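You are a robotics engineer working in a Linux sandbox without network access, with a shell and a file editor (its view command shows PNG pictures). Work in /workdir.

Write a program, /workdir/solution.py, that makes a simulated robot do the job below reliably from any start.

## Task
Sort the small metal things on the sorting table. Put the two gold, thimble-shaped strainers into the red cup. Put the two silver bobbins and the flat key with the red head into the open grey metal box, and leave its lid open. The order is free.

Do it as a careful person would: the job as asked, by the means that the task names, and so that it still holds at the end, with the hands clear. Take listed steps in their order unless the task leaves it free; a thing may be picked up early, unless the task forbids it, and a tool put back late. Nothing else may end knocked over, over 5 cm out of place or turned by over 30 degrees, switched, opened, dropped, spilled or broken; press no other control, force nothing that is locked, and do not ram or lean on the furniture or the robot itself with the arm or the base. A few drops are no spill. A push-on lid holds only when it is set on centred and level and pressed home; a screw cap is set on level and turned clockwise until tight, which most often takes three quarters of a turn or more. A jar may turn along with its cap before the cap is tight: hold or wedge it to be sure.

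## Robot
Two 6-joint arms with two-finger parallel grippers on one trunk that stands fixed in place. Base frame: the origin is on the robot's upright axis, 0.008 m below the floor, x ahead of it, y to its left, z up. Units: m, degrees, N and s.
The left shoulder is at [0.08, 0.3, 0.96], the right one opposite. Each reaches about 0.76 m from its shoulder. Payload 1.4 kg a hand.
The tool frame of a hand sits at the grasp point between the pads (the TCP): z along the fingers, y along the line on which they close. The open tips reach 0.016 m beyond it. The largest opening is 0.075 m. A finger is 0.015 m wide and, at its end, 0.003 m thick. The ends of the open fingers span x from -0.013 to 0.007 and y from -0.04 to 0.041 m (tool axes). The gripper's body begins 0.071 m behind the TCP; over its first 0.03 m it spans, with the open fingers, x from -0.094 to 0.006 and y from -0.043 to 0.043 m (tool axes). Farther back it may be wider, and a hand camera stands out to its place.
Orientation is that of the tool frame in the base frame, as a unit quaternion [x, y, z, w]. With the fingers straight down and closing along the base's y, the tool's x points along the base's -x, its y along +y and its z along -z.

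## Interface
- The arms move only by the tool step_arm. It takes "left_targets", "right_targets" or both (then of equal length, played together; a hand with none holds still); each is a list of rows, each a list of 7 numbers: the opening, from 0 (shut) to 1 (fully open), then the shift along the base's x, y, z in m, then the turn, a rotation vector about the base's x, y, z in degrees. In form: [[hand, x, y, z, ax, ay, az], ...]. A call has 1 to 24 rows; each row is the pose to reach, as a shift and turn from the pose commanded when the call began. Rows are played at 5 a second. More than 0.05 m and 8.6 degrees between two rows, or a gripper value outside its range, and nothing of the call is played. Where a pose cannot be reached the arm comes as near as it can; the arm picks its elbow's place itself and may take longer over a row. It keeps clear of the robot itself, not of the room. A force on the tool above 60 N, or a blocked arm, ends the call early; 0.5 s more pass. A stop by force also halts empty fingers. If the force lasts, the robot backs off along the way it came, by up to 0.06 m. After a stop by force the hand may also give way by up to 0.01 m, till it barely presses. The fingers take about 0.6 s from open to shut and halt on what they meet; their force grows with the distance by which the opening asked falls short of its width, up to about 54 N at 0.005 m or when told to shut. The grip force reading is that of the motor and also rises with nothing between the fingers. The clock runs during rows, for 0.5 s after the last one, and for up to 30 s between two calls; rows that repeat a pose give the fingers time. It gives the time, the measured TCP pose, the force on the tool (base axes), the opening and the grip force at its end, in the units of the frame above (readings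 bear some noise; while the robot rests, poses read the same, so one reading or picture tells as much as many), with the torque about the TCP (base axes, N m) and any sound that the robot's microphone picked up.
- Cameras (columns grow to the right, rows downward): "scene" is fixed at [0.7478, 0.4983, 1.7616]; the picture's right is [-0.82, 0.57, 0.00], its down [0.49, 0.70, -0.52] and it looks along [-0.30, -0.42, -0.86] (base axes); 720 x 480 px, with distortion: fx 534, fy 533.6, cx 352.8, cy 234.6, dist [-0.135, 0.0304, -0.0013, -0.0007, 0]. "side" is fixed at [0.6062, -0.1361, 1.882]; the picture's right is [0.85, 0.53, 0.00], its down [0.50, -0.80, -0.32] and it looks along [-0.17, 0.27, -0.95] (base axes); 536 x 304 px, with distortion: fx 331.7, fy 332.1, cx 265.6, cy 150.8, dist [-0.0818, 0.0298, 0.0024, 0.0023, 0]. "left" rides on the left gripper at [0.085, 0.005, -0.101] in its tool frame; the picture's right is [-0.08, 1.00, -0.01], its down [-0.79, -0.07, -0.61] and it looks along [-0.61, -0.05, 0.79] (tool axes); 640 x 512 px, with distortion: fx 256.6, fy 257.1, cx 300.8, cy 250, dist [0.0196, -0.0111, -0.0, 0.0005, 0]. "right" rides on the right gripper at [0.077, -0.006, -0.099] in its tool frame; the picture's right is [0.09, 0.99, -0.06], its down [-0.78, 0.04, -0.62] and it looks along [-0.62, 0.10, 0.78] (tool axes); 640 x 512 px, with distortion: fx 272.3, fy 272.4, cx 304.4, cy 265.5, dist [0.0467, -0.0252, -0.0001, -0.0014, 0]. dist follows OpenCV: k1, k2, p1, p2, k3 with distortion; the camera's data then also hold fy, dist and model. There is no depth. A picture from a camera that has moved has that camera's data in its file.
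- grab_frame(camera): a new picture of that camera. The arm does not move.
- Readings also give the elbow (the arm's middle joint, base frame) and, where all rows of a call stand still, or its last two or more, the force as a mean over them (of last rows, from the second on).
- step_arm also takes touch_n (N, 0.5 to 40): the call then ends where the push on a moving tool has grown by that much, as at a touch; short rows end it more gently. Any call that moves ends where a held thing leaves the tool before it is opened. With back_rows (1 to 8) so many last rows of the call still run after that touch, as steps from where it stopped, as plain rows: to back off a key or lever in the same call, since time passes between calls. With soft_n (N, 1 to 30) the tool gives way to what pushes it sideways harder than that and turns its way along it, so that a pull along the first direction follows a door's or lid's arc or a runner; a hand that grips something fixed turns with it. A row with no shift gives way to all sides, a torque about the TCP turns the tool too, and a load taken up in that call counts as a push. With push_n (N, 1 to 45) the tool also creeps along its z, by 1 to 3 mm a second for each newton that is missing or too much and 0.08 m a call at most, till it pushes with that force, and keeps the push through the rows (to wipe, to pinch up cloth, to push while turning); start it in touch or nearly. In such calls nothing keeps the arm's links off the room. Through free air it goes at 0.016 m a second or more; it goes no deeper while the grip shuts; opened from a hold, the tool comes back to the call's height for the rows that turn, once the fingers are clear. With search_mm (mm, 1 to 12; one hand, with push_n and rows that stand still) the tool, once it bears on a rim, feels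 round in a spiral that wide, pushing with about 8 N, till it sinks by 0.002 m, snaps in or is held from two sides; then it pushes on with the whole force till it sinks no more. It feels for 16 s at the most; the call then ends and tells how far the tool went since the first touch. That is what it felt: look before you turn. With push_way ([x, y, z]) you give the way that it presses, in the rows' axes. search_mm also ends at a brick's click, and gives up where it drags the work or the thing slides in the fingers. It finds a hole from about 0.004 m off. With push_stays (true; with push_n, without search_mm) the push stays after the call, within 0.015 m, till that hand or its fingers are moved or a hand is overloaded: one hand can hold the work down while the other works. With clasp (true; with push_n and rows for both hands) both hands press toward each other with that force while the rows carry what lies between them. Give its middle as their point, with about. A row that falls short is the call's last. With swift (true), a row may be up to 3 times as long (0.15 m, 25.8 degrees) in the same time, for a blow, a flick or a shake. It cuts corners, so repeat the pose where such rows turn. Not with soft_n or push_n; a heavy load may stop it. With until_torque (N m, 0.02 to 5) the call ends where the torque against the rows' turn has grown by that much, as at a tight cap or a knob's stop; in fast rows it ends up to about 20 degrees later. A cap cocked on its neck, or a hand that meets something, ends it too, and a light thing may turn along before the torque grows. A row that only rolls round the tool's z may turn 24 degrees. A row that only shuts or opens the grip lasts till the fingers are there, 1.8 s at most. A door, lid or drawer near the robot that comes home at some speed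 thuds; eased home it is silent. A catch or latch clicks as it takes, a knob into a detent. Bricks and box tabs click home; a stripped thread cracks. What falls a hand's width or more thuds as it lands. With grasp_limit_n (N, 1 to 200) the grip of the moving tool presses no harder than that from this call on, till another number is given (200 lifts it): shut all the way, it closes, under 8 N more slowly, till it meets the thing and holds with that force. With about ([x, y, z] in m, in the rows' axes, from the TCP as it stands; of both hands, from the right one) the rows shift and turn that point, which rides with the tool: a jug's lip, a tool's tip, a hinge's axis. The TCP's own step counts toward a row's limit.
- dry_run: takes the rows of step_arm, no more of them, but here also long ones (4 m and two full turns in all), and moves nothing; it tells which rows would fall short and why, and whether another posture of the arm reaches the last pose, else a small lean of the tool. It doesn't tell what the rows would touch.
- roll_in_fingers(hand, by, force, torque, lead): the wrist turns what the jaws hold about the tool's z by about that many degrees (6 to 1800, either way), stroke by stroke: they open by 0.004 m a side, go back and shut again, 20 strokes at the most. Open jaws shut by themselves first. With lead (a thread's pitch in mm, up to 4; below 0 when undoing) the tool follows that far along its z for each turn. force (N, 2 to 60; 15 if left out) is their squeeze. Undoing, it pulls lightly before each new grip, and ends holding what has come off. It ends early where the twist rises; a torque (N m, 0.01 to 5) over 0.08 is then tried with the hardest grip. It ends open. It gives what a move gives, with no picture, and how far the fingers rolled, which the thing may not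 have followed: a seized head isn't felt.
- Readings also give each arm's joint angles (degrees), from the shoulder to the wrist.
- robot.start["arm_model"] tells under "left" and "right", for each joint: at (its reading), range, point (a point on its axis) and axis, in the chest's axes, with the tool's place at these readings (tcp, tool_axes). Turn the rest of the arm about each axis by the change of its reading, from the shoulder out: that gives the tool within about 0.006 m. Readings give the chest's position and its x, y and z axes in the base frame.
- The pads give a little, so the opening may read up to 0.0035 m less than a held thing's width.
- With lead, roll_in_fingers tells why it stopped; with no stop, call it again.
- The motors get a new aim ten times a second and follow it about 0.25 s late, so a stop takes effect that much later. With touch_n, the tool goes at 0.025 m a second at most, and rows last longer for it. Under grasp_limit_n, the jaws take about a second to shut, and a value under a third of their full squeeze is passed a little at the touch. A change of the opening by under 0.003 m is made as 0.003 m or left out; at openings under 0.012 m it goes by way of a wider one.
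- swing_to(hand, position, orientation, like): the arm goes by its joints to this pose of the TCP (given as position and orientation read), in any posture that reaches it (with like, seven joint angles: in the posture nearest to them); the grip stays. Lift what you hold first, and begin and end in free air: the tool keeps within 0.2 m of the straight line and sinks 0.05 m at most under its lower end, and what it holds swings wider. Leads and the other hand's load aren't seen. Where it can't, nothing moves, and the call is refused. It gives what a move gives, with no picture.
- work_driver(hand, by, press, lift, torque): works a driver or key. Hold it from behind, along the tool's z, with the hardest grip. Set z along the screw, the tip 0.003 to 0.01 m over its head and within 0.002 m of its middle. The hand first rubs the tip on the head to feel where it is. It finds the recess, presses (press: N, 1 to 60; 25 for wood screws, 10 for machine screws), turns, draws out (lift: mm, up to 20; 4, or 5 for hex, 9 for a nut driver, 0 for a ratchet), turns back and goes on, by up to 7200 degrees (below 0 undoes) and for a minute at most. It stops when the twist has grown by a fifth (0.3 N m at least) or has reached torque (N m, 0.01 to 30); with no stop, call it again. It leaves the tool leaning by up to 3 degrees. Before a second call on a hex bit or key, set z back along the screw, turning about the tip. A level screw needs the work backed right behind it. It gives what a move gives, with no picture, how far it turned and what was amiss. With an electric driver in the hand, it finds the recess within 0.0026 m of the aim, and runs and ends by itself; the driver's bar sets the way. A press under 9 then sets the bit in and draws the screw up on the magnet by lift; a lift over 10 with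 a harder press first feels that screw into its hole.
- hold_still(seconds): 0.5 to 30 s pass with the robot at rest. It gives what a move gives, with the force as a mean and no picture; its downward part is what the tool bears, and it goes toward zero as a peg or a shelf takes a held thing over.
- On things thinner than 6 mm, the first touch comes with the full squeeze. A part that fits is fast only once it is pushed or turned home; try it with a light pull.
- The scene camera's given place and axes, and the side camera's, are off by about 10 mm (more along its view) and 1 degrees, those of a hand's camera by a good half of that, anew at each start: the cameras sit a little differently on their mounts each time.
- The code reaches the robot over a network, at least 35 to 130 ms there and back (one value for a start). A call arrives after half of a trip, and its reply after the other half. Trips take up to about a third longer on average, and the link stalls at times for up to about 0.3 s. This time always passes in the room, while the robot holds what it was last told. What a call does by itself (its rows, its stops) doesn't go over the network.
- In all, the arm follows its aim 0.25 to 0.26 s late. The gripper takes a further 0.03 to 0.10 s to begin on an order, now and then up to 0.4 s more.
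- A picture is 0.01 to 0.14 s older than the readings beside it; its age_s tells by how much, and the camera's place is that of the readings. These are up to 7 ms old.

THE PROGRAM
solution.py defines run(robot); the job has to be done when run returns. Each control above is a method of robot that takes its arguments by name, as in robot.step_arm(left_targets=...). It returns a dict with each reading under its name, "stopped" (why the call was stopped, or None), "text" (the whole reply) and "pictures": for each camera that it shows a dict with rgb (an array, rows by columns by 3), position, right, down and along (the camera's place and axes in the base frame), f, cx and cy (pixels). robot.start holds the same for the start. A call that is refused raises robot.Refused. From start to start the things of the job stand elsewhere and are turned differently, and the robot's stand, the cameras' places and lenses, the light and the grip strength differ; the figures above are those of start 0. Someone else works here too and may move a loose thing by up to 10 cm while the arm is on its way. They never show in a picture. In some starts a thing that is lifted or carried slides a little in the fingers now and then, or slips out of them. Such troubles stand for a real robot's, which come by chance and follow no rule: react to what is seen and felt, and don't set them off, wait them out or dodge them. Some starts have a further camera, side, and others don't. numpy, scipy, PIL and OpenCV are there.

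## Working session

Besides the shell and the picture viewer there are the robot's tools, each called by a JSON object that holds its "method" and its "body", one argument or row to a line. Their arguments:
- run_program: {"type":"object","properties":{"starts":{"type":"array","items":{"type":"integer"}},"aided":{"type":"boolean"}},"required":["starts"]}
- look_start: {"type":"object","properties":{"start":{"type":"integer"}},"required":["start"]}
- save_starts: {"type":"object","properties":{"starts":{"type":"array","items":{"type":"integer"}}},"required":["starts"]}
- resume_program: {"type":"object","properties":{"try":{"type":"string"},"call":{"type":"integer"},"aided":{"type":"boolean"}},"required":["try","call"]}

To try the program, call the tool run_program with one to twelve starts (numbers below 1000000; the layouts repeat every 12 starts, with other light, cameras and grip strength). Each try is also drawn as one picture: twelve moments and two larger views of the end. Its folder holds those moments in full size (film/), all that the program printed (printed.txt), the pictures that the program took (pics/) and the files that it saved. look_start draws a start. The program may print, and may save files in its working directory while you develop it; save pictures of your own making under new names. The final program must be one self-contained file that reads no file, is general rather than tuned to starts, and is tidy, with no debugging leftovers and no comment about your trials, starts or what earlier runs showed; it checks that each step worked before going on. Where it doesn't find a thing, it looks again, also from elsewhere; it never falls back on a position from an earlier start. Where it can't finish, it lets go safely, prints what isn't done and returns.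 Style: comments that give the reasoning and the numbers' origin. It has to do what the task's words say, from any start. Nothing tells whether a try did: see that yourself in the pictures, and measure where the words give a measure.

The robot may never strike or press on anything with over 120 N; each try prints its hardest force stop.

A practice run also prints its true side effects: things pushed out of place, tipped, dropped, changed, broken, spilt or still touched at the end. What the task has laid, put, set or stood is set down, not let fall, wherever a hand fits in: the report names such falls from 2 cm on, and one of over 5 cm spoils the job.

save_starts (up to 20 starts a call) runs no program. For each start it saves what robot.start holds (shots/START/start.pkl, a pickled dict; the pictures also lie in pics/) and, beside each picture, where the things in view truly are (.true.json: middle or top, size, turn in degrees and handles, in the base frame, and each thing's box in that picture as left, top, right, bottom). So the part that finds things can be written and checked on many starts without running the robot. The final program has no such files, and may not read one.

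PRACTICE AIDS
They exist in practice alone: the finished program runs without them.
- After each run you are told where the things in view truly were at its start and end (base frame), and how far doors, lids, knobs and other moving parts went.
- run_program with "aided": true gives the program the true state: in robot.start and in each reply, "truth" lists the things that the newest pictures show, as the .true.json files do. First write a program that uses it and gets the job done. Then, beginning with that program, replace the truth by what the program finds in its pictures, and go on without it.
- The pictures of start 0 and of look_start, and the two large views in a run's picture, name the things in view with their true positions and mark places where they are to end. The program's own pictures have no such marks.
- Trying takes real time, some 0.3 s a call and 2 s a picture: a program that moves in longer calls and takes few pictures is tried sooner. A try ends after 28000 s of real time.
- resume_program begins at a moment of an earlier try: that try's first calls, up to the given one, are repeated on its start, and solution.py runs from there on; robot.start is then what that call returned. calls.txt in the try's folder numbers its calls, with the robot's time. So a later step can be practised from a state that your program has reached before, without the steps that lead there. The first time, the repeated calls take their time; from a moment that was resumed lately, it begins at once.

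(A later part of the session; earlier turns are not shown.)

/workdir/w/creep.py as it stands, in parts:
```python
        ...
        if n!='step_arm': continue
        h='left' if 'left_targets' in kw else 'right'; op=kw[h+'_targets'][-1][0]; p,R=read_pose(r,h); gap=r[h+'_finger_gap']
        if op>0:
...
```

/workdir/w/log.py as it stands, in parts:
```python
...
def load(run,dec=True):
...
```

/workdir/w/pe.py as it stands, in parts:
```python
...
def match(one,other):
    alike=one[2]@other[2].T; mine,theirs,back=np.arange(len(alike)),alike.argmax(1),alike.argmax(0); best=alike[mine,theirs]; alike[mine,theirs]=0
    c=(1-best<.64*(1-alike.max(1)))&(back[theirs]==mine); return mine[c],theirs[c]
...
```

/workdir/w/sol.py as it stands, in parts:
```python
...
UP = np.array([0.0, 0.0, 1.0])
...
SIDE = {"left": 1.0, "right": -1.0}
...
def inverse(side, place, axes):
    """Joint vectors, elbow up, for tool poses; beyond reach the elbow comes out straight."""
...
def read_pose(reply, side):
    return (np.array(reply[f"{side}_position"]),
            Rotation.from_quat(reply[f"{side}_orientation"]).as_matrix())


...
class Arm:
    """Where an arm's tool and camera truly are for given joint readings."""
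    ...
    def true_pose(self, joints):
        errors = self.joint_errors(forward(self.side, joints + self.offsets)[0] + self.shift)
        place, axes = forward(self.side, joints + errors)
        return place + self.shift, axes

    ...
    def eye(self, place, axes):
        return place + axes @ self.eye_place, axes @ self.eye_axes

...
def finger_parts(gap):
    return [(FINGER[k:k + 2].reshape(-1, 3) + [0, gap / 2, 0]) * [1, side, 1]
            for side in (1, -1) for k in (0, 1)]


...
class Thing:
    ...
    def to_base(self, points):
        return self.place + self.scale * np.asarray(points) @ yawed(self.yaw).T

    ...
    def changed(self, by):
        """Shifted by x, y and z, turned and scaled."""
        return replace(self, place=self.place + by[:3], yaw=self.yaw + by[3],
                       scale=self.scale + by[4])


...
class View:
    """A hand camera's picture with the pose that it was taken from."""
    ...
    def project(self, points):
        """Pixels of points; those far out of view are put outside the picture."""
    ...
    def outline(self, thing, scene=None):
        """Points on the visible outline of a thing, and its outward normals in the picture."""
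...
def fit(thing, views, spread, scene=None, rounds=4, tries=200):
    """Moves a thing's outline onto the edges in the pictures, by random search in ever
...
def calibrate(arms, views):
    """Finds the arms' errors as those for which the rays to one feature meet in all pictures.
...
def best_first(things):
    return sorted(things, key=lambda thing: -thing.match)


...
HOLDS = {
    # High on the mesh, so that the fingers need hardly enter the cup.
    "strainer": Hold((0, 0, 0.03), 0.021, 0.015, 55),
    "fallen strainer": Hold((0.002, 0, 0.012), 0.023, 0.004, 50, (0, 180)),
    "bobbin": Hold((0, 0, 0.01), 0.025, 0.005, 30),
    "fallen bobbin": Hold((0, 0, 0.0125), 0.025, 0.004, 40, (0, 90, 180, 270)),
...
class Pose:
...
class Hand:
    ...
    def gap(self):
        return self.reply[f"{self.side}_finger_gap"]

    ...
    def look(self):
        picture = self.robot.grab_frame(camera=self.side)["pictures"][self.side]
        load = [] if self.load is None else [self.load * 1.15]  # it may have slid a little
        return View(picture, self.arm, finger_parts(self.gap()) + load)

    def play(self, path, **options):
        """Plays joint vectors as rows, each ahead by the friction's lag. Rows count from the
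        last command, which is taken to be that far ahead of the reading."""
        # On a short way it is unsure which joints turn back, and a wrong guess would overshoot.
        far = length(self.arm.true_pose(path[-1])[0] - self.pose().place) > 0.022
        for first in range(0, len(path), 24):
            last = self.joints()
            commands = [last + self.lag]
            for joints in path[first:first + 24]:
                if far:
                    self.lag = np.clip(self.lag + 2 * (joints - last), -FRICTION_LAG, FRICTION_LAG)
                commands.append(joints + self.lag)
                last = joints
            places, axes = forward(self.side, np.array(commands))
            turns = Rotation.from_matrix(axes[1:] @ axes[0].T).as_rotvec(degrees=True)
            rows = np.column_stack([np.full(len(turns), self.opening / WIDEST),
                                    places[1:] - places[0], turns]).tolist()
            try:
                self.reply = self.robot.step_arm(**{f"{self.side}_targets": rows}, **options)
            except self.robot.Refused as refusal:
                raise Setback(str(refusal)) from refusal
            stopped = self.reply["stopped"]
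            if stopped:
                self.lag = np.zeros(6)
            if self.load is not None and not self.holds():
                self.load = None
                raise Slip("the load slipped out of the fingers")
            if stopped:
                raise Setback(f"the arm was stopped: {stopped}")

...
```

```bash
cd /workdir && cat w/ev.py w/log.py; ls w runs | tr '\n' ' '; ls runs/017_start307/pics | grep png | tr '\n' ' '; df -h /workdir | tail -1
```

```text
import sys,time,pickle
from sol import *
np.set_printoptions(suppress=True,precision=1,linewidth=170)
NM={'inlet strainer':'strainer','bobbin':'bobbin','coin drawer key':'key','coin cup':'cup','amenity tray':'tray','cash box':'box'}
def tt(T):
    out=[]
    for t in T:
        if t['name'] not in NM: continue
        k=NM[t['name']]; p=np.r_[t['centre'][:2],t['foot_top_z'][0]]; yaw=t['yaw']; sc=1
        if k=='key': p=p-yawed(yaw)[:,0]*.015
        if k in('box','tray'): yaw+=90
        if k=='box': sc=t['size'][0]/.25
        if k=='tray': sc=t['size'][0]/.2
        out.append(Thing(k,p,yaw,sc))
    return sorted(out,key=lambda t:(t.shape,t.place[2]))
if __name__=='__main__':
  for run in sys.argv[1:]:
    arms,V,T=pickle.load(open(f'C_{run}.pkl','rb')); T=tt(T); S=[v for v in V if v.survey]; t0=time.time()
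    F=[fit(t,S,[.015,.015,.01,5*(t.shape in'key tray box'),.04*(t.shape in 'cup tray box')],rounds=9) for t in T]
    A=np.array([t.place for t in T]); B=np.array([t.place for t in F]); a=A[:,0]+1j*A[:,1]; b=B[:,0]+1j*B[:,1]
    r=((b-b.mean())*np.conj(a-a.mean())).sum(); r/=abs(r); e=(b-b.mean())-(a-a.mean())*r; dz=(B-A)[:,2]
    print(run[-2:],round(time.time()-t0),''.join(t.shape[:3]+' ' for t in T),(B-A).mean(0)*1000,'xy',abs(e)*1000,'z',(dz-np.median(dz))*1000,'m',np.int32([f.match*100 for f in F]),'sc',np.int32([round((f.scale-t.scale)*100) for f,t in zip(F,T) if t.shape in 'cup tray box']))
import pickle,cv2,numpy as np
def load(run,dec=True):
    L=[]
    with open(f'/workdir/runs/{run}/log.pkl','rb') as f:
        while True:
            try: n,kw,r=pickle.load(f)
            except EOFError: break
            if dec:
                for p in r['pictures'].values(): p['rgb']=cv2.imdecode(p['rgb'],cv2.IMREAD_COLOR)
            L.append((n,kw,r))
    return L
runs: 002_start0 003_start0 003_start10 003_start3 004_start0 005_start24 005_start25 005_start26 005_start27 005_start28 005_start29 005_start30 005_start31 005_start32 005_start33 005_start34 005_start35 006_start25 007_start25 008_start24 008_start26 008_start30 008_start32 008_start35 009_start36 009_start37 009_start38 009_start39 009_start40 009_start41 009_start42 009_start43 009_start44 009_start45 009_start46 009_start47 010_start48 010_start49 010_start51 010_start52 010_start55 010_start58 011_start58 012_start58 013_start60 013_start62 013_start65 013_start66 013_start69 013_start71 014_start100 014_start101 014_start102 014_start103 014_start104 014_start105 014_start106 014_start107 014_start108 014_start109 014_start110 014_start111 015_start120 015_start121 015_start122 015_start123 015_start124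 015_start125 015_start126 015_start127 015_start128 015_start129 015_start130 015_start131 016_start204 016_start205 016_start206 016_start207 016_start208 016_start209 016_start210 016_start211 016_start212 016_start213 016_start214 016_start215 017_start300 017_start301 017_start302 017_start303 017_start304 017_start305 017_start306 017_start307 017_start308 017_start309 017_start310 017_start311 018_start306 018_start307  w: C_005_start24.pkl C_005_start25.pkl C_005_start26.pkl C_005_start27.pkl C_005_start28.pkl C_005_start29.pkl C_005_start30.pkl C_005_start31.pkl C_005_start32.pkl C_005_start33.pkl C_005_start34.pkl C_005_start35.pkl C_006_start25.pkl C_008_start24.pkl C_008_start26.pkl C_008_start30.pkl C_008_start32.pkl C_008_start35.pkl C_009_start36.pkl C_009_start37.pkl C_009_start38.pkl C_009_start39.pkl C_009_start40.pkl C_009_start41.pkl C_009_start42.pkl C_009_start43.pkl C_009_start44.pkl C_009_start45.pkl C_009_start46.pkl C_009_start47.pkl C_010_start48.pkl C_010_start49.pkl C_010_start51.pkl C_010_start52.pkl C_010_start55.pkl C_010_start58.pkl M_009_start36.pkl M_009_start37.pkl M_009_start38.pkl M_009_start39.pkl M_009_start40.pkl M_009_start41.pkl M_009_start42.pkl M_009_start43.pkl M_009_start44.pkl M_009_start45.pkl M_009_start46.pkl M_009_start47.pkl P_009_start36.pkl P_009_start37.pkl P_009_start38.pkl P_009_start39.pkl P_009_start40.pkl P_009_start41.pkl P_009_start42.pkl P_009_start43.pkl P_009_start44.pkl P_009_start45.pkl P_009_start46.pkl P_009_start47.pkl R_24.pkl R_30.pkl S_005_start24.pkl S_005_start25.pkl S_005_start26.pkl S_005_start27.pkl S_005_start28.pkl S_005_start29.pkl S_005_start30.pkl S_005_start31.pkl S_005_start32.pkl S_005_start33.pkl S_005_start34.pkl S_005_start35.pkl S_009_start36.pkl S_009_start37.pkl S_009_start38.pkl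 S_009_start39.pkl S_009_start40.pkl S_009_start41.pkl S_009_start42.pkl S_009_start43.pkl S_009_start44.pkl S_009_start45.pkl S_009_start46.pkl S_009_start47.pkl S_010_start48.pkl S_010_start49.pkl S_010_start51.pkl S_010_start52.pkl S_010_start55.pkl S_010_start58.pkl a.txt b.txt ba0.py ba1.py ba2.py ba3.py cal.py cal2.py ce.py ce2.py ce3.py ce4.py creep.py crop.py crops.py cupt.py det.py det2.py dq.pkl drop.py end.png endpics.py ev.py f final.sh final_v1.py fing.py fing2.py fing3.py fit0.py fs.py geo.py held.py held2.py jl.py jl2.py kin.py lag.py log.py m.png m306.png mem.py mk.sh mont.py mv.py o1 o2 pe.py pe2.py pl.py plot.py rec.py rep.py sc0.png sc1.png sc2.png shp.py shp2.py shp3.py shp4.py sol.py st.py st2.py sub.py t1.py t10.py t2.py t3.py t4.py t5.py t6.py t7.py t8.py t9.py t9b.py tr.py why.py zb.py 000_left.png 000_right.png 000_scene.png 000_side.png 007_left.png 010_left.png 012_left.png 015_left.png 017_left.png 020_left.png 022_left.png 025_left.png 027_left.png 030_left.png 032_left.png 035_left.png 039_right.png 041_right.png 044_right.png 046_right.png 049_right.png 051_right.png 054_right.png 056_right.png 059_right.png 061_right.png 063_right.png 066_right.png 070_left.png 074_left.png 083_left.png 090_left.png 093_left.png 097_left.png 106_left.png 113_left.png 129_left.png 131_left.png 133_left.png 135_left.png 139_right.png 141_right.png 143_right.png 145_right.png 149_left.png 152_left.png 160_left.png 168_left.png 170_left.png 173_left.png 181_left.png 188_left.png 190_left.png 193_left.png 200_left.png 206_left.png 209_left.png 212_left.png 219_left.png 228_left.png 231_left.png 234_left.png 236_left.png 238_left.png 241_right.png 243_right.png 245_right.png 248_right.png /dev/vda        252G   11G   72G  13% /
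```

```bash
cd /workdir && cut -c1-200 runs/018_start306/out.txt | sed -n 45,110p
```

```text
     bobbin [0.4552 0.2273 0.8563] 0 1.00 0.40 
     bobbin [0.5261 0.003  0.8581] 0 1.00 0.37
[53] == sort strainer [ 0.487  -0.031   0.8594]
[53] offer right 0.08333333333333333 5.72226721025758 1.187807213644256
[54]   move r [ 0.4824 -0.0339  0.9458] err [-0.4 -1.5  0.7] tilt 54 [0.2, -0.8, 2.4] 0.043
[55]    again strainer [ 0.487  -0.031   0.8594] [-0.7  1.1  0. ] 0 42
[55]    again tray [ 0.5063 -0.0354  0.8565] [-1.4  1.6 -1.3] 0 49
[55]    again key [0.4586 0.1246 0.8564] [-0.8 -0.9  0. ] -1 45
[55]    again strainer [ 0.4864 -0.0299  0.8594] [-0. -0.  0.] 0 42
[55]    again bobbin [0.5261 0.003  0.8581] [-2.9 -1.   0. ] 0 24
[56]   move r [ 0.4818 -0.0328  0.9458] err [-0.9  0.2 -1.6] tilt 54 [-0.2, -1.0, 2.6] 0.043
[57]   move r [ 0.4818 -0.0328  0.9222] err [0.6 0.9 1. ] tilt 54 [0.6, 0.4, 2.6] 0.043
[58]    again strainer [ 0.4864 -0.0299  0.8594] [0.3 0.2 0. ] 0 34
[59]   move r [ 0.4821 -0.0327  0.9102] err [-0.2  0.2  0.8] tilt 54 [0.4, 0.2, 2.3] 0.043
[60]   move r [ 0.4821 -0.0327  0.8959] err [0.3 1.1 0.3] tilt 54 [-0.1, -0.7, 2.0] 0.043
[61]   move r [ 0.4821 -0.0327  0.8922] err [-1.  -0.3 -1. ] tilt 54 [-0.5, 0.5, 2.0] 0.043
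[62] gripped strainer [ 0.4867 -0.0298  0.8594] 0.0185 [-0.0007 -0.     -0.0009]
[63]   move r [ 0.4814 -0.0327  0.9606] err [ 0.3 -0.6 -6.9] tilt 53 [1.0, 0.2, -3.1] 0.0185
[64]   move r [ 0.7195 -0.1297  0.9614] err [ 1.5 -0.2 16.1] tilt 62 [-4.1, -0.7, 0.5] 0.0185
[65]    again cup [ 0.7165 -0.1173  0.8503] [-1.7 -0.4  0.6] 0 50
[66]   move r [ 0.7193 -0.1297  0.9614] err [-1.1 -0.6 -9.3] tilt 59 [-7.7, -1.4, -1.3] 0.0185
[67]   move r [ 0.7193 -0.1297  0.9192] err [-0.6 -0.3 -2.9] tilt 57 [-2.6, -0.2, 0.6] 0.0185
[68]   move r [ 0.7193 -0.1297  0.9013] err [-0.5 -0.6  1.2] tilt 57 [0.5, -0.4, 1.5] 0.0185
[68] release [ 0.7264 -0.1301  0.8549] fall 0.0153 tip 3.0 False
[70]   move r [ 0.7192 -0.1305  0.9559] err [1.1 1.3 1. ] tilt 59 [-5.7, -1.3, -0.8] 0.0255
[71]    again strainer [ 0.7264 -0.1301  0.8549] [4.8 2.9 0. ] 0 30
[71]    again cup [ 0.7148 -0.1177  0.8509] [-0.8  0.9  3.7] 0 51
[71] == sort strainer [ 0.4515 -0.2431  0.8566]
[71] offer right 0.08333333333333333 5.11065927933594 1.057001412415037
[72]   move r [ 0.4461 -0.2439  0.9458] err [1.1 0.9 1.7] tilt 54 [2.9, 1.5, 0.7] 0.0427
[73]    again strainer [ 0.4515 -0.2431  0.8566] [ 1.3 -0.5  0. ] 0 51
[73]    again strainer [ 0.4528 -0.2436  0.8566] [0. 0. 0.] 0 51
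[74]   move r [ 0.4474 -0.2444  0.9458] err [-0.7  0.1  0.9] tilt 54 [2.8, 1.4, -0.3] 0.0427
[75]   move r [ 0.4474 -0.2444  0.9193] err [-1.8 -1.1 -1.4] tilt 53 [-0.1, -0.6, 0.8] 0.0427
[76]    again strainer [ 0.4528 -0.2436  0.8566] [0.6 0.9 0. ] 0 48
[77]   move r [ 0.448  -0.2435  0.9073] err [ 1.  -1.8 -0.1] tilt 54 [0.0, -0.2, 2.0] 0.0427
[78]   move r [ 0.448  -0.2435  0.8922] err [-0.2  0.4 -1.6] tilt 54 [-0.4, -0.7, 2.2] 0.0427
[79] gripped strainer [ 0.4534 -0.2427  0.8566] 0.0192 [0.     0.0002 0.0002]
[80]   move r [ 0.5811 -0.1801  0.9617] err [-1.9  1.8  0.3] tilt 54 [-5.3, -2.7, -1.7] 0.0178
[81]   move r [ 0.6941 -0.1222  0.9628] err [ 2.4  1.7 10.5] tilt 55 [-6.8, -3.1, -0.3] 0.0178
[82]    again cup [ 0.7141 -0.1168  0.8546] [-0.4  2.7 -3.8] 0 50
[83]   move r [ 0.6938 -0.1196  0.9628] err [-1.1 -0.9 -7.5] tilt 52 [-6.8, -1.9, -1.1] 0.0178
[84]   move r [ 0.6938 -0.1196  0.9238] err [ -0.9  -1.4 -10. ] tilt 50 [4.4, 1.5, 1.6] 0.0178
[85]   move r [ 0.6938 -0.1196  0.9058] err [ 1.8  0.  -1.4] tilt 51 [6.5, 1.4, -0.2] 0.0178
[85] release [ 0.6993 -0.1188  0.8547] fall 0.0157 tip 3.0 False
[87]   move r [ 0.696  -0.1201  0.9435] err [-0.3  1.2 11.7] tilt 53 [1.1, 0.3, -0.2] 0.0248
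[88]    again strainer [ 0.6993 -0.1188  0.8547] [ 9.5 12.1  0. ] 0 25
[88]    again cup [ 0.7137 -0.1142  0.8507] [2.8 0.  3.9] 0 52
[88] == sort bobbin [0.4552 0.2273 0.8563]
[88] offer left 0.04158091066969257 0.04000000000000001 0.9329412398746739
[89]   move r [ 0.28 -0.4   1.03] err [ 1.6 -0.5 -2.2] tilt 15 [2.1, -0.4, 1.1] 0.0248
[90]   move l [0.4489 0.2285 0.9458] err [-1.5  0.6 -0.4] tilt 24 [-3.0, 1.0, -1.0] 0.0469
[91]    again bobbin [0.4552 0.2273 0.8563] [ 0.5 -0.7  0. ] 0 35
[91]    again key [0.4586 0.1246 0.8564] [-0.1 -1.3  0. ] 3 44
[91]    again bobbin [0.4558 0.2266 0.8563] [0.  0.1 0. ] 0 35
[92]   move l [0.4494 0.2278 0.9458] err [ 1.9 -0.2  1. ] tilt 24 [-2.1, 1.2, -1.1] 0.0469
[93]   move l [0.4494 0.2278 0.9083] err [-1.3  0.2 -0.5] tilt 24 [0.3, 0.5, 2.6] 0.0469
[94]    again bobbin [0.4558 0.2266 0.8563] [-1.  -0.1  0. ] 0 38
[95]   move l [0.4484 0.2277 0.8963] err [-0.2 -0.7 -0.1] tilt 24 [-0.3, 0.1, 1.9] 0.0469
[96]   move l [0.4484 0.2277 0.8812] err [-0.3 -0.7  0.2] tilt 24 [-0.6, 1.1, 1.9] 0.0469
[97]   move l [0.4484 0.2277 0.8783] err [-0.4 -0.  -1.2] tilt 24 [0.2, 0.7, 1.2] 0.0469
[98] gripped bobbin [0.4548 0.2265 0.8563] 0.0241 [-0.0003  0.0006 -0.0016]
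[99]   move l [0.4952 0.2336 0.9492] err [0.5 0.  1.5] tilt 24 [-5.3, -0.6, -1.5] 0.0241
[100]   move l [0.5759 0.215  0.9492] err [0.3 1.2 1.8] tilt 24 [-7.7, 0.9, -2.8] 0.0241
[101]    again box [0.6053 0.2461 0.854 ] [ 0.3 -1.9  1.1] 0 38
[102]   move l [0.5759 0.215  0.9492] err [ 0.7  0.2 -3.5] tilt 24 [2.3, 0.2, 0.6] 0.0241
```

```bash
cd /workdir/w && cat > hl.py <<'E'
# collect pictures with a held load from dev logs: (run, call, arm, picture, gap, thing, grip)
import sys,glob,re,os,pickle
from ev import *
from log import load
class R: pass
def one(run):
    L=load(run); start=L[0][2]
    out=open(f'/workdir/runs/{run}/out.txt').read().split('\n')
    arms={s:Arm(s,start) for s in SIDE}; gap={s:.075 for s in SIDE}; V=[]
    for n,kw,r in L[1:]:
        if n=='grab_frame':
            s=kw['camera']; V.append(View(r['pictures'][s],arms[s],finger_parts(.075)))
            if len(V)==24: break
    calibrate(list(arms.values()),V)
    items=[]; yaws={}; 
    for i,l in enumerate(out):
        m=re.match(r' +(.*) \[(.*)\] (-?\d+) ',l)
        if m: yaws[m[1]]=float(m[3])
        m=re.match(r'\[(\d+)\] +again (key) .*\] (-?\d+) \d+',l)
        if m: lastturn=float(m[3])
        m=re.match(r'\[(\d+)\] gripped (.*?) \[(.*?)\] (\S+)',l)
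        if not m or float(m[4])<.008: continue
        k=int(m[1]); s='left' if 'left_targets' in L[k][1] else 'right'
        grip=Pose(*arms[s].true_pose(inverse(s,*read_pose(L[k][2],s))))
        thing=Thing(m[2],np.array(m[3].split(),float),yaws.get(m[2],0))
        g=g0=float(m[4])
        for j in range(k+1,len(L)):
            n,kw,r=L[j]
            if n=='step_arm' and s+'_targets' in kw:
                g=r[s+'_finger_gap']
                if kw[s+'_targets'][-1][0]>0 or g<.004: break
            if n=='grab_frame':
                p=dict(r['pictures'][s]); p['rgb']=cv2.imencode('.png',p['rgb'])[1]
                items.append((run,j,arms[s],p,g0,g,thing,grip))
    return items
for pat in sys.argv[1:]:
  for d in sorted(glob.glob(f'/workdir/runs/{pat}*')):
    run=d.split('/')[-1]
    if os.path.exists(f'H_{run}.pkl') or not os.path.exists(d+'/log.pkl'): continue
    try: it=one(run)
    except Exception as e: print(run,repr(e)); continue
    pickle.dump(it,open(f'H_{run}.pkl','wb')); print(run,len(it),flush=True)
E
export OMP_NUM_THREADS=1 OPENBLAS_NUM_THREADS=1; (timeout 570 python hl.py 015 018 > o1 2>&1 &) ; timeout 570 python hl.py 016 013 > o2 2>&1; cat o1 o2 | tr '\n' ';'
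```

```text
015_start120 5;015_start121 5;015_start122 5;015_start123 7;015_start124 5;015_start125 5;015_start126 5;015_start127 5;015_start128 5;015_start129 4;015_start130 5;015_start131 7;018_start306 5;018_start307 5;016_start204 5;016_start205 5;016_start206 6;016_start207 6;016_start208 5;016_start209 5;016_start210 5;016_start211 5;016_start212 5;016_start213 5;016_start214 5;016_start215 5;013_start60 3;013_start62 6;013_start65 5;013_start66 4;013_start69 3;013_start71 3;
```

```bash
cd /workdir && python - <<'E'
import cv2,numpy as np
d='runs/017_start307/'
ims=[cv2.imread(d+f'pics/{n}_left.png')[:330,80:560] for n in ('083','090','097','106','113','149','160','168')]
cv2.imwrite('w/m307.png',np.vstack([np.hstack(ims[:4]),np.hstack(ims[4:])]))
E
```

```text
(no output)
```

View /workdir/w/m307.png

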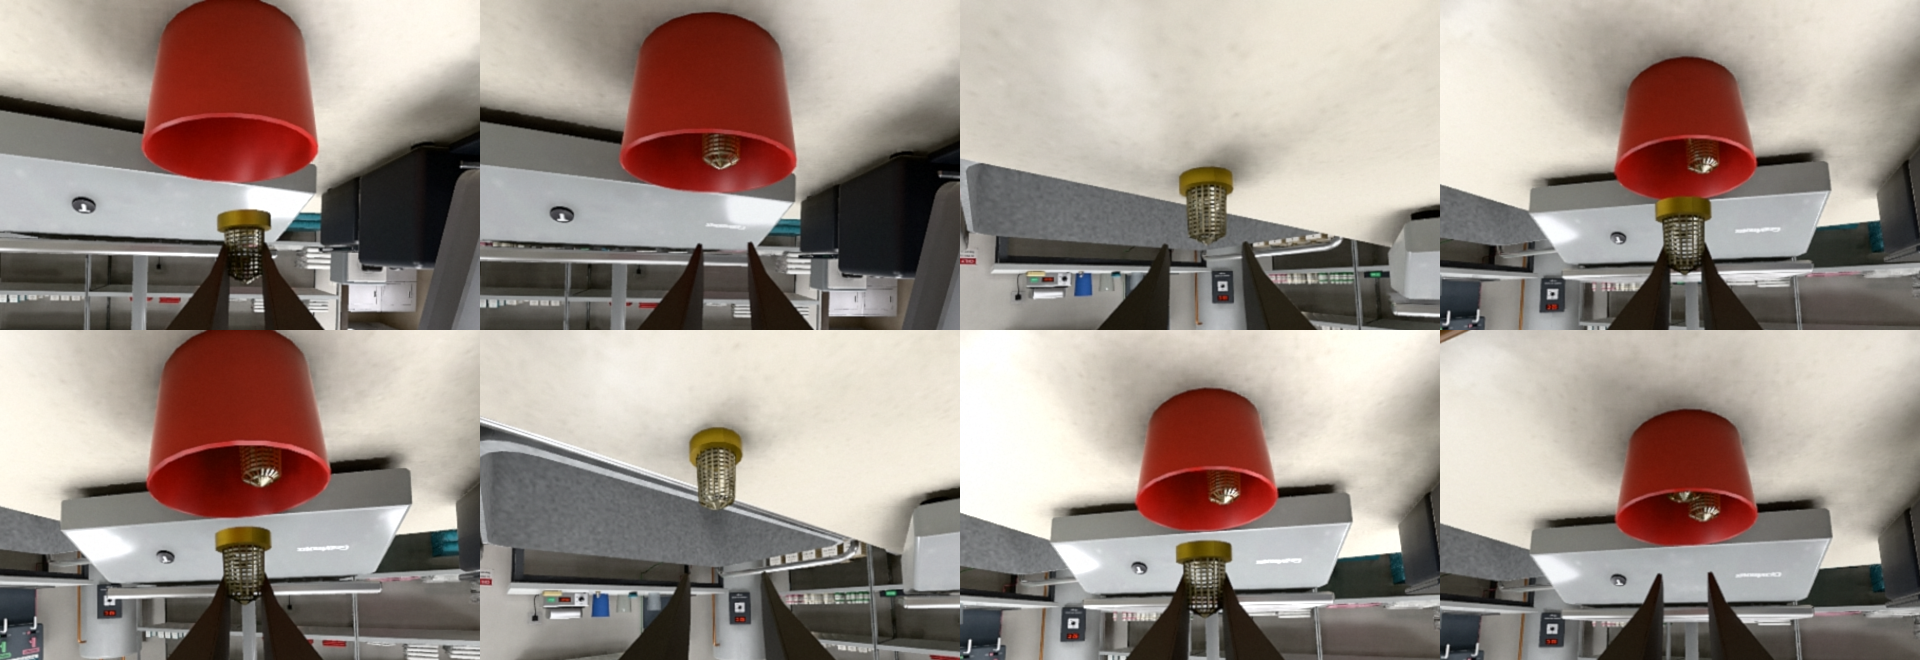

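```bash
cd /workdir && grep -n "" runs/018_start307/out.txt | cut -d: -f2- | awk '/== sort strainer/{p=1} /== sort (bobbin|key)/{p=0} p' | cut -c1-150; for d in runs/01[3568]*; do echo $(basename $d) $(awk '/== sort (fallen )?strainer/{p=1} /== sort (fallen )?(bobbin|key)/{p=0} p' $d/out.txt | grep release | sed 's/.*fall//; s/tip//; s/False//' | tr '\n' '|'); done
```

```text
[53] == sort strainer [0.5194 0.0602 0.8691]
[53] offer left 0.08341543978626476 4.046246640267476 1.1608477990000219
[53] offer right 0.3333333333333333 8.684475898352993 1.3117538232314492
[54]   move r [ 0.28 -0.4   1.03] err [ 0.4 -0.1 -0.3] tilt 15 [2.4, 0.8, 1.1] 0.0751
[55]   move l [0.5148 0.0625 0.9534] err [-1.6 -0.3  0.2] tilt 48 [-3.6, 3.3, -1.2] 0.0428
[56]    again strainer [0.5194 0.0602 0.8691] [-0.2 -1.5  0. ] 0 34
[56]    again tray [0.5006 0.0884 0.8658] [-0.1 -2.  -0. ] 1 49
[56]    again strainer [0.5192 0.0587 0.8691] [ 0.1 -0.   0. ] 0 34
[56]    again bobbin [0.4929 0.1468 0.8696] [-0.9 -1.4  0. ] 0 33
[57]   move l [0.5147 0.0611 0.9534] err [ 1.  -0.2  1.8] tilt 48 [-4.8, 2.5, -1.1] 0.0428
[58]   move l [0.5147 0.0611 0.9324] err [-0.8  0.5 -1.2] tilt 48 [0.5, 0.8, 2.7] 0.0428
[59]    again strainer [0.5192 0.0587 0.8691] [-0.3  0.5  0. ] 0 32
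[60]   move l [0.5143 0.0616 0.9204] err [0.6 0.2 0.8] tilt 48 [-0.2, 0.6, 1.4] 0.0428
[61]   move l [0.5143 0.0616 0.9062] err [ 0.8 -0.7  0.1] tilt 48 [-0.3, -0.3, 3.2] 0.0428
[62]   move l [0.5143 0.0616 0.9024] err [-0.7 -0.6 -0.6] tilt 48 [-0.4, 0.9, 1.8] 0.0428
[63] gripped strainer [0.5189 0.0592 0.8691] 0.019 [-0.0012  0.0001 -0.0019]
[64]   move l [0.5131 0.0617 0.9696] err [-0.3  0.1 -5.7] tilt 47 [0.3, -0.1, -2.2] 0.019
[65]   move l [0.6829 0.1227 0.9703] err [0.8 0.5 2.9] tilt 53 [-9.6, 4.1, -4.1] 0.019
[66]    again cup [0.678  0.1125 0.864 ] [ 1.5  1.2 -0.7] 0 49
[67]   move l [0.6843 0.1239 0.9703] err [0.5 0.3 5.7] tilt 53 [-5.7, 1.6, -1.7] 0.019
[68]   move l [0.6843 0.1239 0.9282] err [-1.3  0.2 -4.3] tilt 49 [-6.5, 2.2, -0.3] 0.019
[69]   move l [0.6843 0.1239 0.9102] err [  0.3  -0.  -11.4] tilt 50 [5.7, -2.1, -0.9] 0.019
[69] release [0.6918 0.1254 0.8673] fall -0.0003 tip 2.0 False
[71]   move l [0.6857 0.1236 0.9539] err [ 0.6 -0.4 18.5] tilt 53 [-8.2, 3.9, -2.7] 0.0262
[72]    again strainer [0.6918 0.1254 0.8673] [-3.7 -1.3  0. ] 0 32
[72]    again cup [0.6795 0.1137 0.8633] [-2.2  0.2 -0.1] 0 49
[72] == sort strainer [ 0.5216 -0.1346  0.8643]
[72] offer left 0.12491625946584921 5.412908475683628 1.2680831613128447
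[72] offer right 0.4981169842894219 7.2757969040118775 1.2067998372128668
[73]   move l [ 0.518  -0.1312  0.9538] err [-0.8  0.4 -2. ] tilt 45 [-1.1, 1.6, 0.2] 0.0432
[74]    again strainer [ 0.5216 -0.1346  0.8643] [-0.5 -1.   0. ] 0 48
[74]    again strainer [ 0.5211 -0.1356  0.8643] [ 0.1 -0.1  0. ] 0 47
[75]   move l [ 0.5175 -0.1322  0.9538] err [ 0.1 -0.6 -0.2] tilt 45 [-5.4, 6.3, -1.7] 0.0432
[76]   move l [ 0.5175 -0.1322  0.9278] err [-0.6  0.5 -9.9] tilt 44 [6.5, -7.0, 1.2] 0.0432
[77]    again strainer [ 0.5211 -0.1356  0.8643] [ 3.1 -0.2  0. ] 0 46
[78]   move l [ 0.5206 -0.1325  0.9158] err [-0.4 -1.3  3. ] tilt 45 [5.0, -5.4, 1.2] 0.0432
[79]   move l [ 0.5206 -0.1325  0.9039] err [-1.7  0.6  1.2] tilt 45 [7.9, -7.4, 0.9] 0.0432
[80]   move l [ 0.5206 -0.1325  0.8978] err [ 0.4 -1.2  7.8] tilt 46 [0.1, -1.1, -0.1] 0.0432
[81]   move l [ 0.5206 -0.1325  0.8978] err [ 0.8 -0.7  3.9] tilt 46 [1.7, -1.0, 2.0] 0.0432
[82] gripped strainer [ 0.5242 -0.1359  0.8643] 0.018 [0.0013 0.0002 0.004 ]
[83]   move l [ 0.5996 -0.0092  0.9757] err [ 0.8  2.2 -7.6] tilt 45 [-8.4, 3.0, -2.7] 0.018
[84]   move l [ 0.6004 -0.007   0.9761] err [-0.3 -0.1 -0.3] tilt 45 [-8.4, 3.4, -3.2] 0.018
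[85]   move l [0.657  0.1034 0.9768] err [-1.2  0.2 -5.7] tilt 50 [-4.7, 2.7, -0.8] 0.018
[86]    again cup [0.6773 0.1139 0.8632] [-0.6  1.5  0.2] 0 51
[87]   move l [0.6557 0.1036 0.9767] err [ 1.2 -0.4 -1.3] tilt 51 [-6.9, 3.5, -2.9] 0.018
[88]   move l [0.6621 0.0998 0.9776] err [1.9 3.2 3.7] tilt 54 [-6.4, 4.1, -2.0] 0.018
[89]   move l [0.6621 0.0998 0.9384] err [-2.1 -3.4  1.7] tilt 52 [1.4, 0.4, 2.0] 0.018
[90]   move l [0.6621 0.0998 0.9251] err [-1.3 -1.2 -7.9] tilt 52 [10.6, -6.4, 1.0] 0.018
[90] release [0.67   0.0982 0.8673] fall 0.0109 tip 8.0 False
[92]   move l [0.6606 0.0982 0.9567] err [ 2.1 -1.  19.7] tilt 54 [-5.6, 2.5, -1.0] 0.0248
[93]    again strainer [0.67   0.0982 0.8673] [0.7 0.1 0. ] 0 24
[93]    again cup [0.6767 0.1155 0.8633] [ 0.2 -1.1  0.2] 0 52
013_start60 0.0319 15.0 7.51857291766399|
013_start62 0.0018 3.0 4.986710982658897| 0.0097 6.0 2.367958713401531|
013_start65
013_start66 0.0273 9.0 5.6663088920976445|
013_start69
013_start71 0.0258 18.0 12.542777969814232|
015_start120 0.0182 3.0 | 0.019 9.0 |
015_start121 0.0105 0.0 | 0.0065 8.0 |
015_start122 0.0072 5.0 | 0.0186 1.0 |
015_start123 0.0291 4.0 True| 0.0396 1.0 True| 0.0198 3.0 |
015_start124 0.0101 6.0 | 0.0052 7.0 |
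015_start125 0.0066 9.0 | 0.0062 4.0 |
015_start126 0.0205 4.0 True| 0.019 0.0 |
015_start127 0.0129 3.0 | 0.0342 18.0 |
015_start128 0.011 3.0 | 0.0202 3.0 |
015_start129 -0.0001 6.0 |
015_start130 0.0053 5.0 | 0.0132 9.0 |
015_start131 0.0459 28.0 True| 0.0429 28.0 True| 0.0382 21.0 | 0.0235 15.0 |
016_start204 0.0178 3.0 | 0.0219 7.0 True|
016_start205 -0.0009 7.0 | 0.014 6.0 |
016_start206 0.0053 5.0 | 0.0141 6.0 |
016_start207 0.0226 7.0 True| 0.0311 21.0 |
016_start208 0.0102 6.0 | 0.0058 4.0 |
016_start209 0.032 1.0 True| 0.0156 1.0 |
016_start210 0.0219 6.0 | 0.0194 9.0 |
016_start211 0.0203 5.0 True| 0.0076 6.0 |
016_start212 0.0236 3.0 True| 0.0178 0.0 |
016_start213 0.0007 6.0 | 0.0006 5.0 |
016_start214 0.0095 5.0 | 0.0222 9.0 |
016_start215 0.02 14.0 | 0.0252 15.0 |
018_start306 0.0153 3.0 | 0.0157 3.0 |
018_start307 -0.0003 2.0 | 0.0109 8.0 |
```

```bash
cd /workdir/w && cat > hl2.py <<'E'
import sys,glob,pickle
from ev import *
ims=[]
for f in sorted(glob.glob('H_*.pkl')):
    line=[]
    for run,j,arm,p,g0,g,thing,grip in pickle.load(open(f,'rb')):
        if thing.kind!=sys.argv[1]: continue
        p=dict(p,rgb=cv2.imdecode(p['rgb'],1))
        v=View(p,arm,finger_parts(g)); v.tool=(grip.place,grip.axes); v.place,v.axes=arm.eye(*v.tool)
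        mid=(thing.to_base(HOLDS[thing.shape].point)-grip.place)@grip.axes
        t0=replace(thing,place=thing.place-grip.axes[:,1]*mid[1])
        fits=[fit(t0.changed(np.array([0,0,-d,0,0])),[v],[.003,.003,.005,0,0],tries=300) for d in (0,.007,.014,.021)]
        b=best_first(fits)[0]
        line.append(f'{j} gap{g0*1000:.1f}/{g*1000:.1f} {np.round((b.place-t0.place)*1000).astype(int)} m{b.match*100:.0f}')
        im=p['rgb'].copy()
        for q in v.project(v.outline(b)[0]): im[int(round(q[1])),int(round(q[0]))]=(0,255,0)
        c=v.project(t0.place[None]+.01*UP)[0].astype(int); ims.append(im[max(0,c[1]-70):max(0,c[1]-70)+140,c[0]-60:c[0]+60])
    print(f[2:-4],' | '.join(line))
while len(ims)%14: ims.append(ims[0]*0)
cv2.imwrite('m.png',np.vstack([np.hstack(ims[i:i+14]) for i in range(0,len(ims),14)])[...,::-1])
E
python hl2.py strainer
```

```text
013_start60 151 gap19.5/19.5 [-1  0  1] m38
013_start62 338 gap20.0/20.0 [-1  0  0] m42 | 357 gap19.8/19.8 [-4  3  2] m48 | 359 gap19.8/19.8 [-4  2  1] m50
013_start65 121 gap18.5/18.5 [ 3  0 -1] m48 | 161 gap18.5/18.5 [ 3  0 -3] m40 | 277 gap18.2/18.2 [ 2  0 -1] m44 | 317 gap18.5/18.5 [ 3  0 -3] m46
013_start66 93 gap19.2/19.2 [ 3  0 -1] m47
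013_start69 181 gap17.6/17.6 [-1  5 -1] m22
013_start71 93 gap17.6/17.6 [ 6  1 -5] m34
015_start120 66 gap18.9/18.9 [ 5 -3 -1] m43 | 87 gap19.6/19.6 [-1  0  0] m38
015_start121 85 gap19.5/19.5 [ 4  2 -2] m44 | 102 gap18.9/18.6 [0 0 0] m43
015_start122 65 gap18.6/18.6 [ 2  2 -1] m51 | 86 gap18.3/18.3 [ 1 -2 -3] m37
015_start123 66 gap20.1/20.1 [0 0 0] m43 | 86 gap19.5/19.5 [1 0 0] m47 | 93 gap19.5/19.8 [1 0 0] m42 | 95 gap19.5/19.8 [1 0 0] m42
015_start124 65 gap20.4/20.4 [ 3  1 -1] m45 | 83 gap19.5/19.5 [ 4  0 -2] m40
015_start125 66 gap18.8/18.8 [ 4  2 -2] m50 | 86 gap19.0/19.0 [ 2  0 -1] m45
015_start126 65 gap19.1/19.1 [ 4  3 -2] m52 | 85 gap19.9/19.9 [ 3  1 -1] m49
015_start127 67 gap19.6/19.6 [ 3 -1  0] m49 | 124 gap20.1/20.1 [-2  0  0] m31
015_start128 67 gap19.5/19.5 [ 1 -1 -1] m51 | 87 gap18.9/18.9 [0 1 0] m45
015_start129 64 gap18.8/18.8 [1 1 0] m45
015_start130 64 gap18.6/18.6 [1 1 0] m46 | 83 gap19.5/19.2 [2 1 0] m49
015_start131 110 gap19.7/19.7 [2 3 0] m30 | 119 gap19.7/19.7 [ 0 -2 -5] m23 | 162 gap19.2/19.2 [ 4 -1 -1] m28 | 181 gap17.5/17.5 [ 5  0 -2] m30
016_start204 66 gap18.9/18.1 [ 3 -2 -6] m43 | 87 gap19.2/19.2 [ 2  1 -1] m46
016_start205 64 gap19.3/19.3 [ 2  0 -1] m42 | 85 gap19.1/19.1 [-1  0  1] m47
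016_start206 64 gap20.1/20.1 [ 2  2 -1] m49 | 83 gap20.1/20.1 [ 2 -3 -2] m43 | 85 gap20.1/20.1 [ 2 -3 -2] m40
016_start207 65 gap19.6/19.6 [0 0 0] m45 | 67 gap19.6/19.6 [0 0 1] m45 | 89 gap18.6/18.6 [2 0 0] m42
016_start208 64 gap20.3/20.3 [ 3  2 -1] m44 | 82 gap19.2/19.2 [ 3  1 -1] m46
016_start209 66 gap18.8/18.6 [ 3  2 -3] m40 | 85 gap18.8/17.8 [ 1  0 -7] m45
016_start210 65 gap19.4/19.4 [1 2 0] m43 | 105 gap19.7/19.7 [2 1 0] m42
016_start211 66 gap19.5/19.5 [1 0 1] m52 | 87 gap19.2/19.2 [-1  1  1] m44
016_start212 65 gap18.4/18.4 [1 0 1] m55 | 105 gap18.6/18.6 [ 2  1 -1] m47
016_start213 86 gap18.5/18.5 [ 4  2 -3] m42 | 104 gap19.2/19.2 [1 0 0] m41
016_start214 65 gap18.4/18.4 [ 1  1 -1] m43 | 84 gap19.6/19.6 [ 1  1 -1] m44
016_start215 66 gap18.4/18.7 [ 4  2 -2] m43 | 87 gap20.1/20.1 [ 1  1 -1] m43
018_start306 65 gap18.5/18.5 [ 3  3 -2] m45 | 82 gap19.2/17.8 [  2   0 -10] m49
018_start307 66 gap19.0/19.0 [ 1 -1  0] m50 | 86 gap18.0/18.0 [-1  1 -1] m50
```

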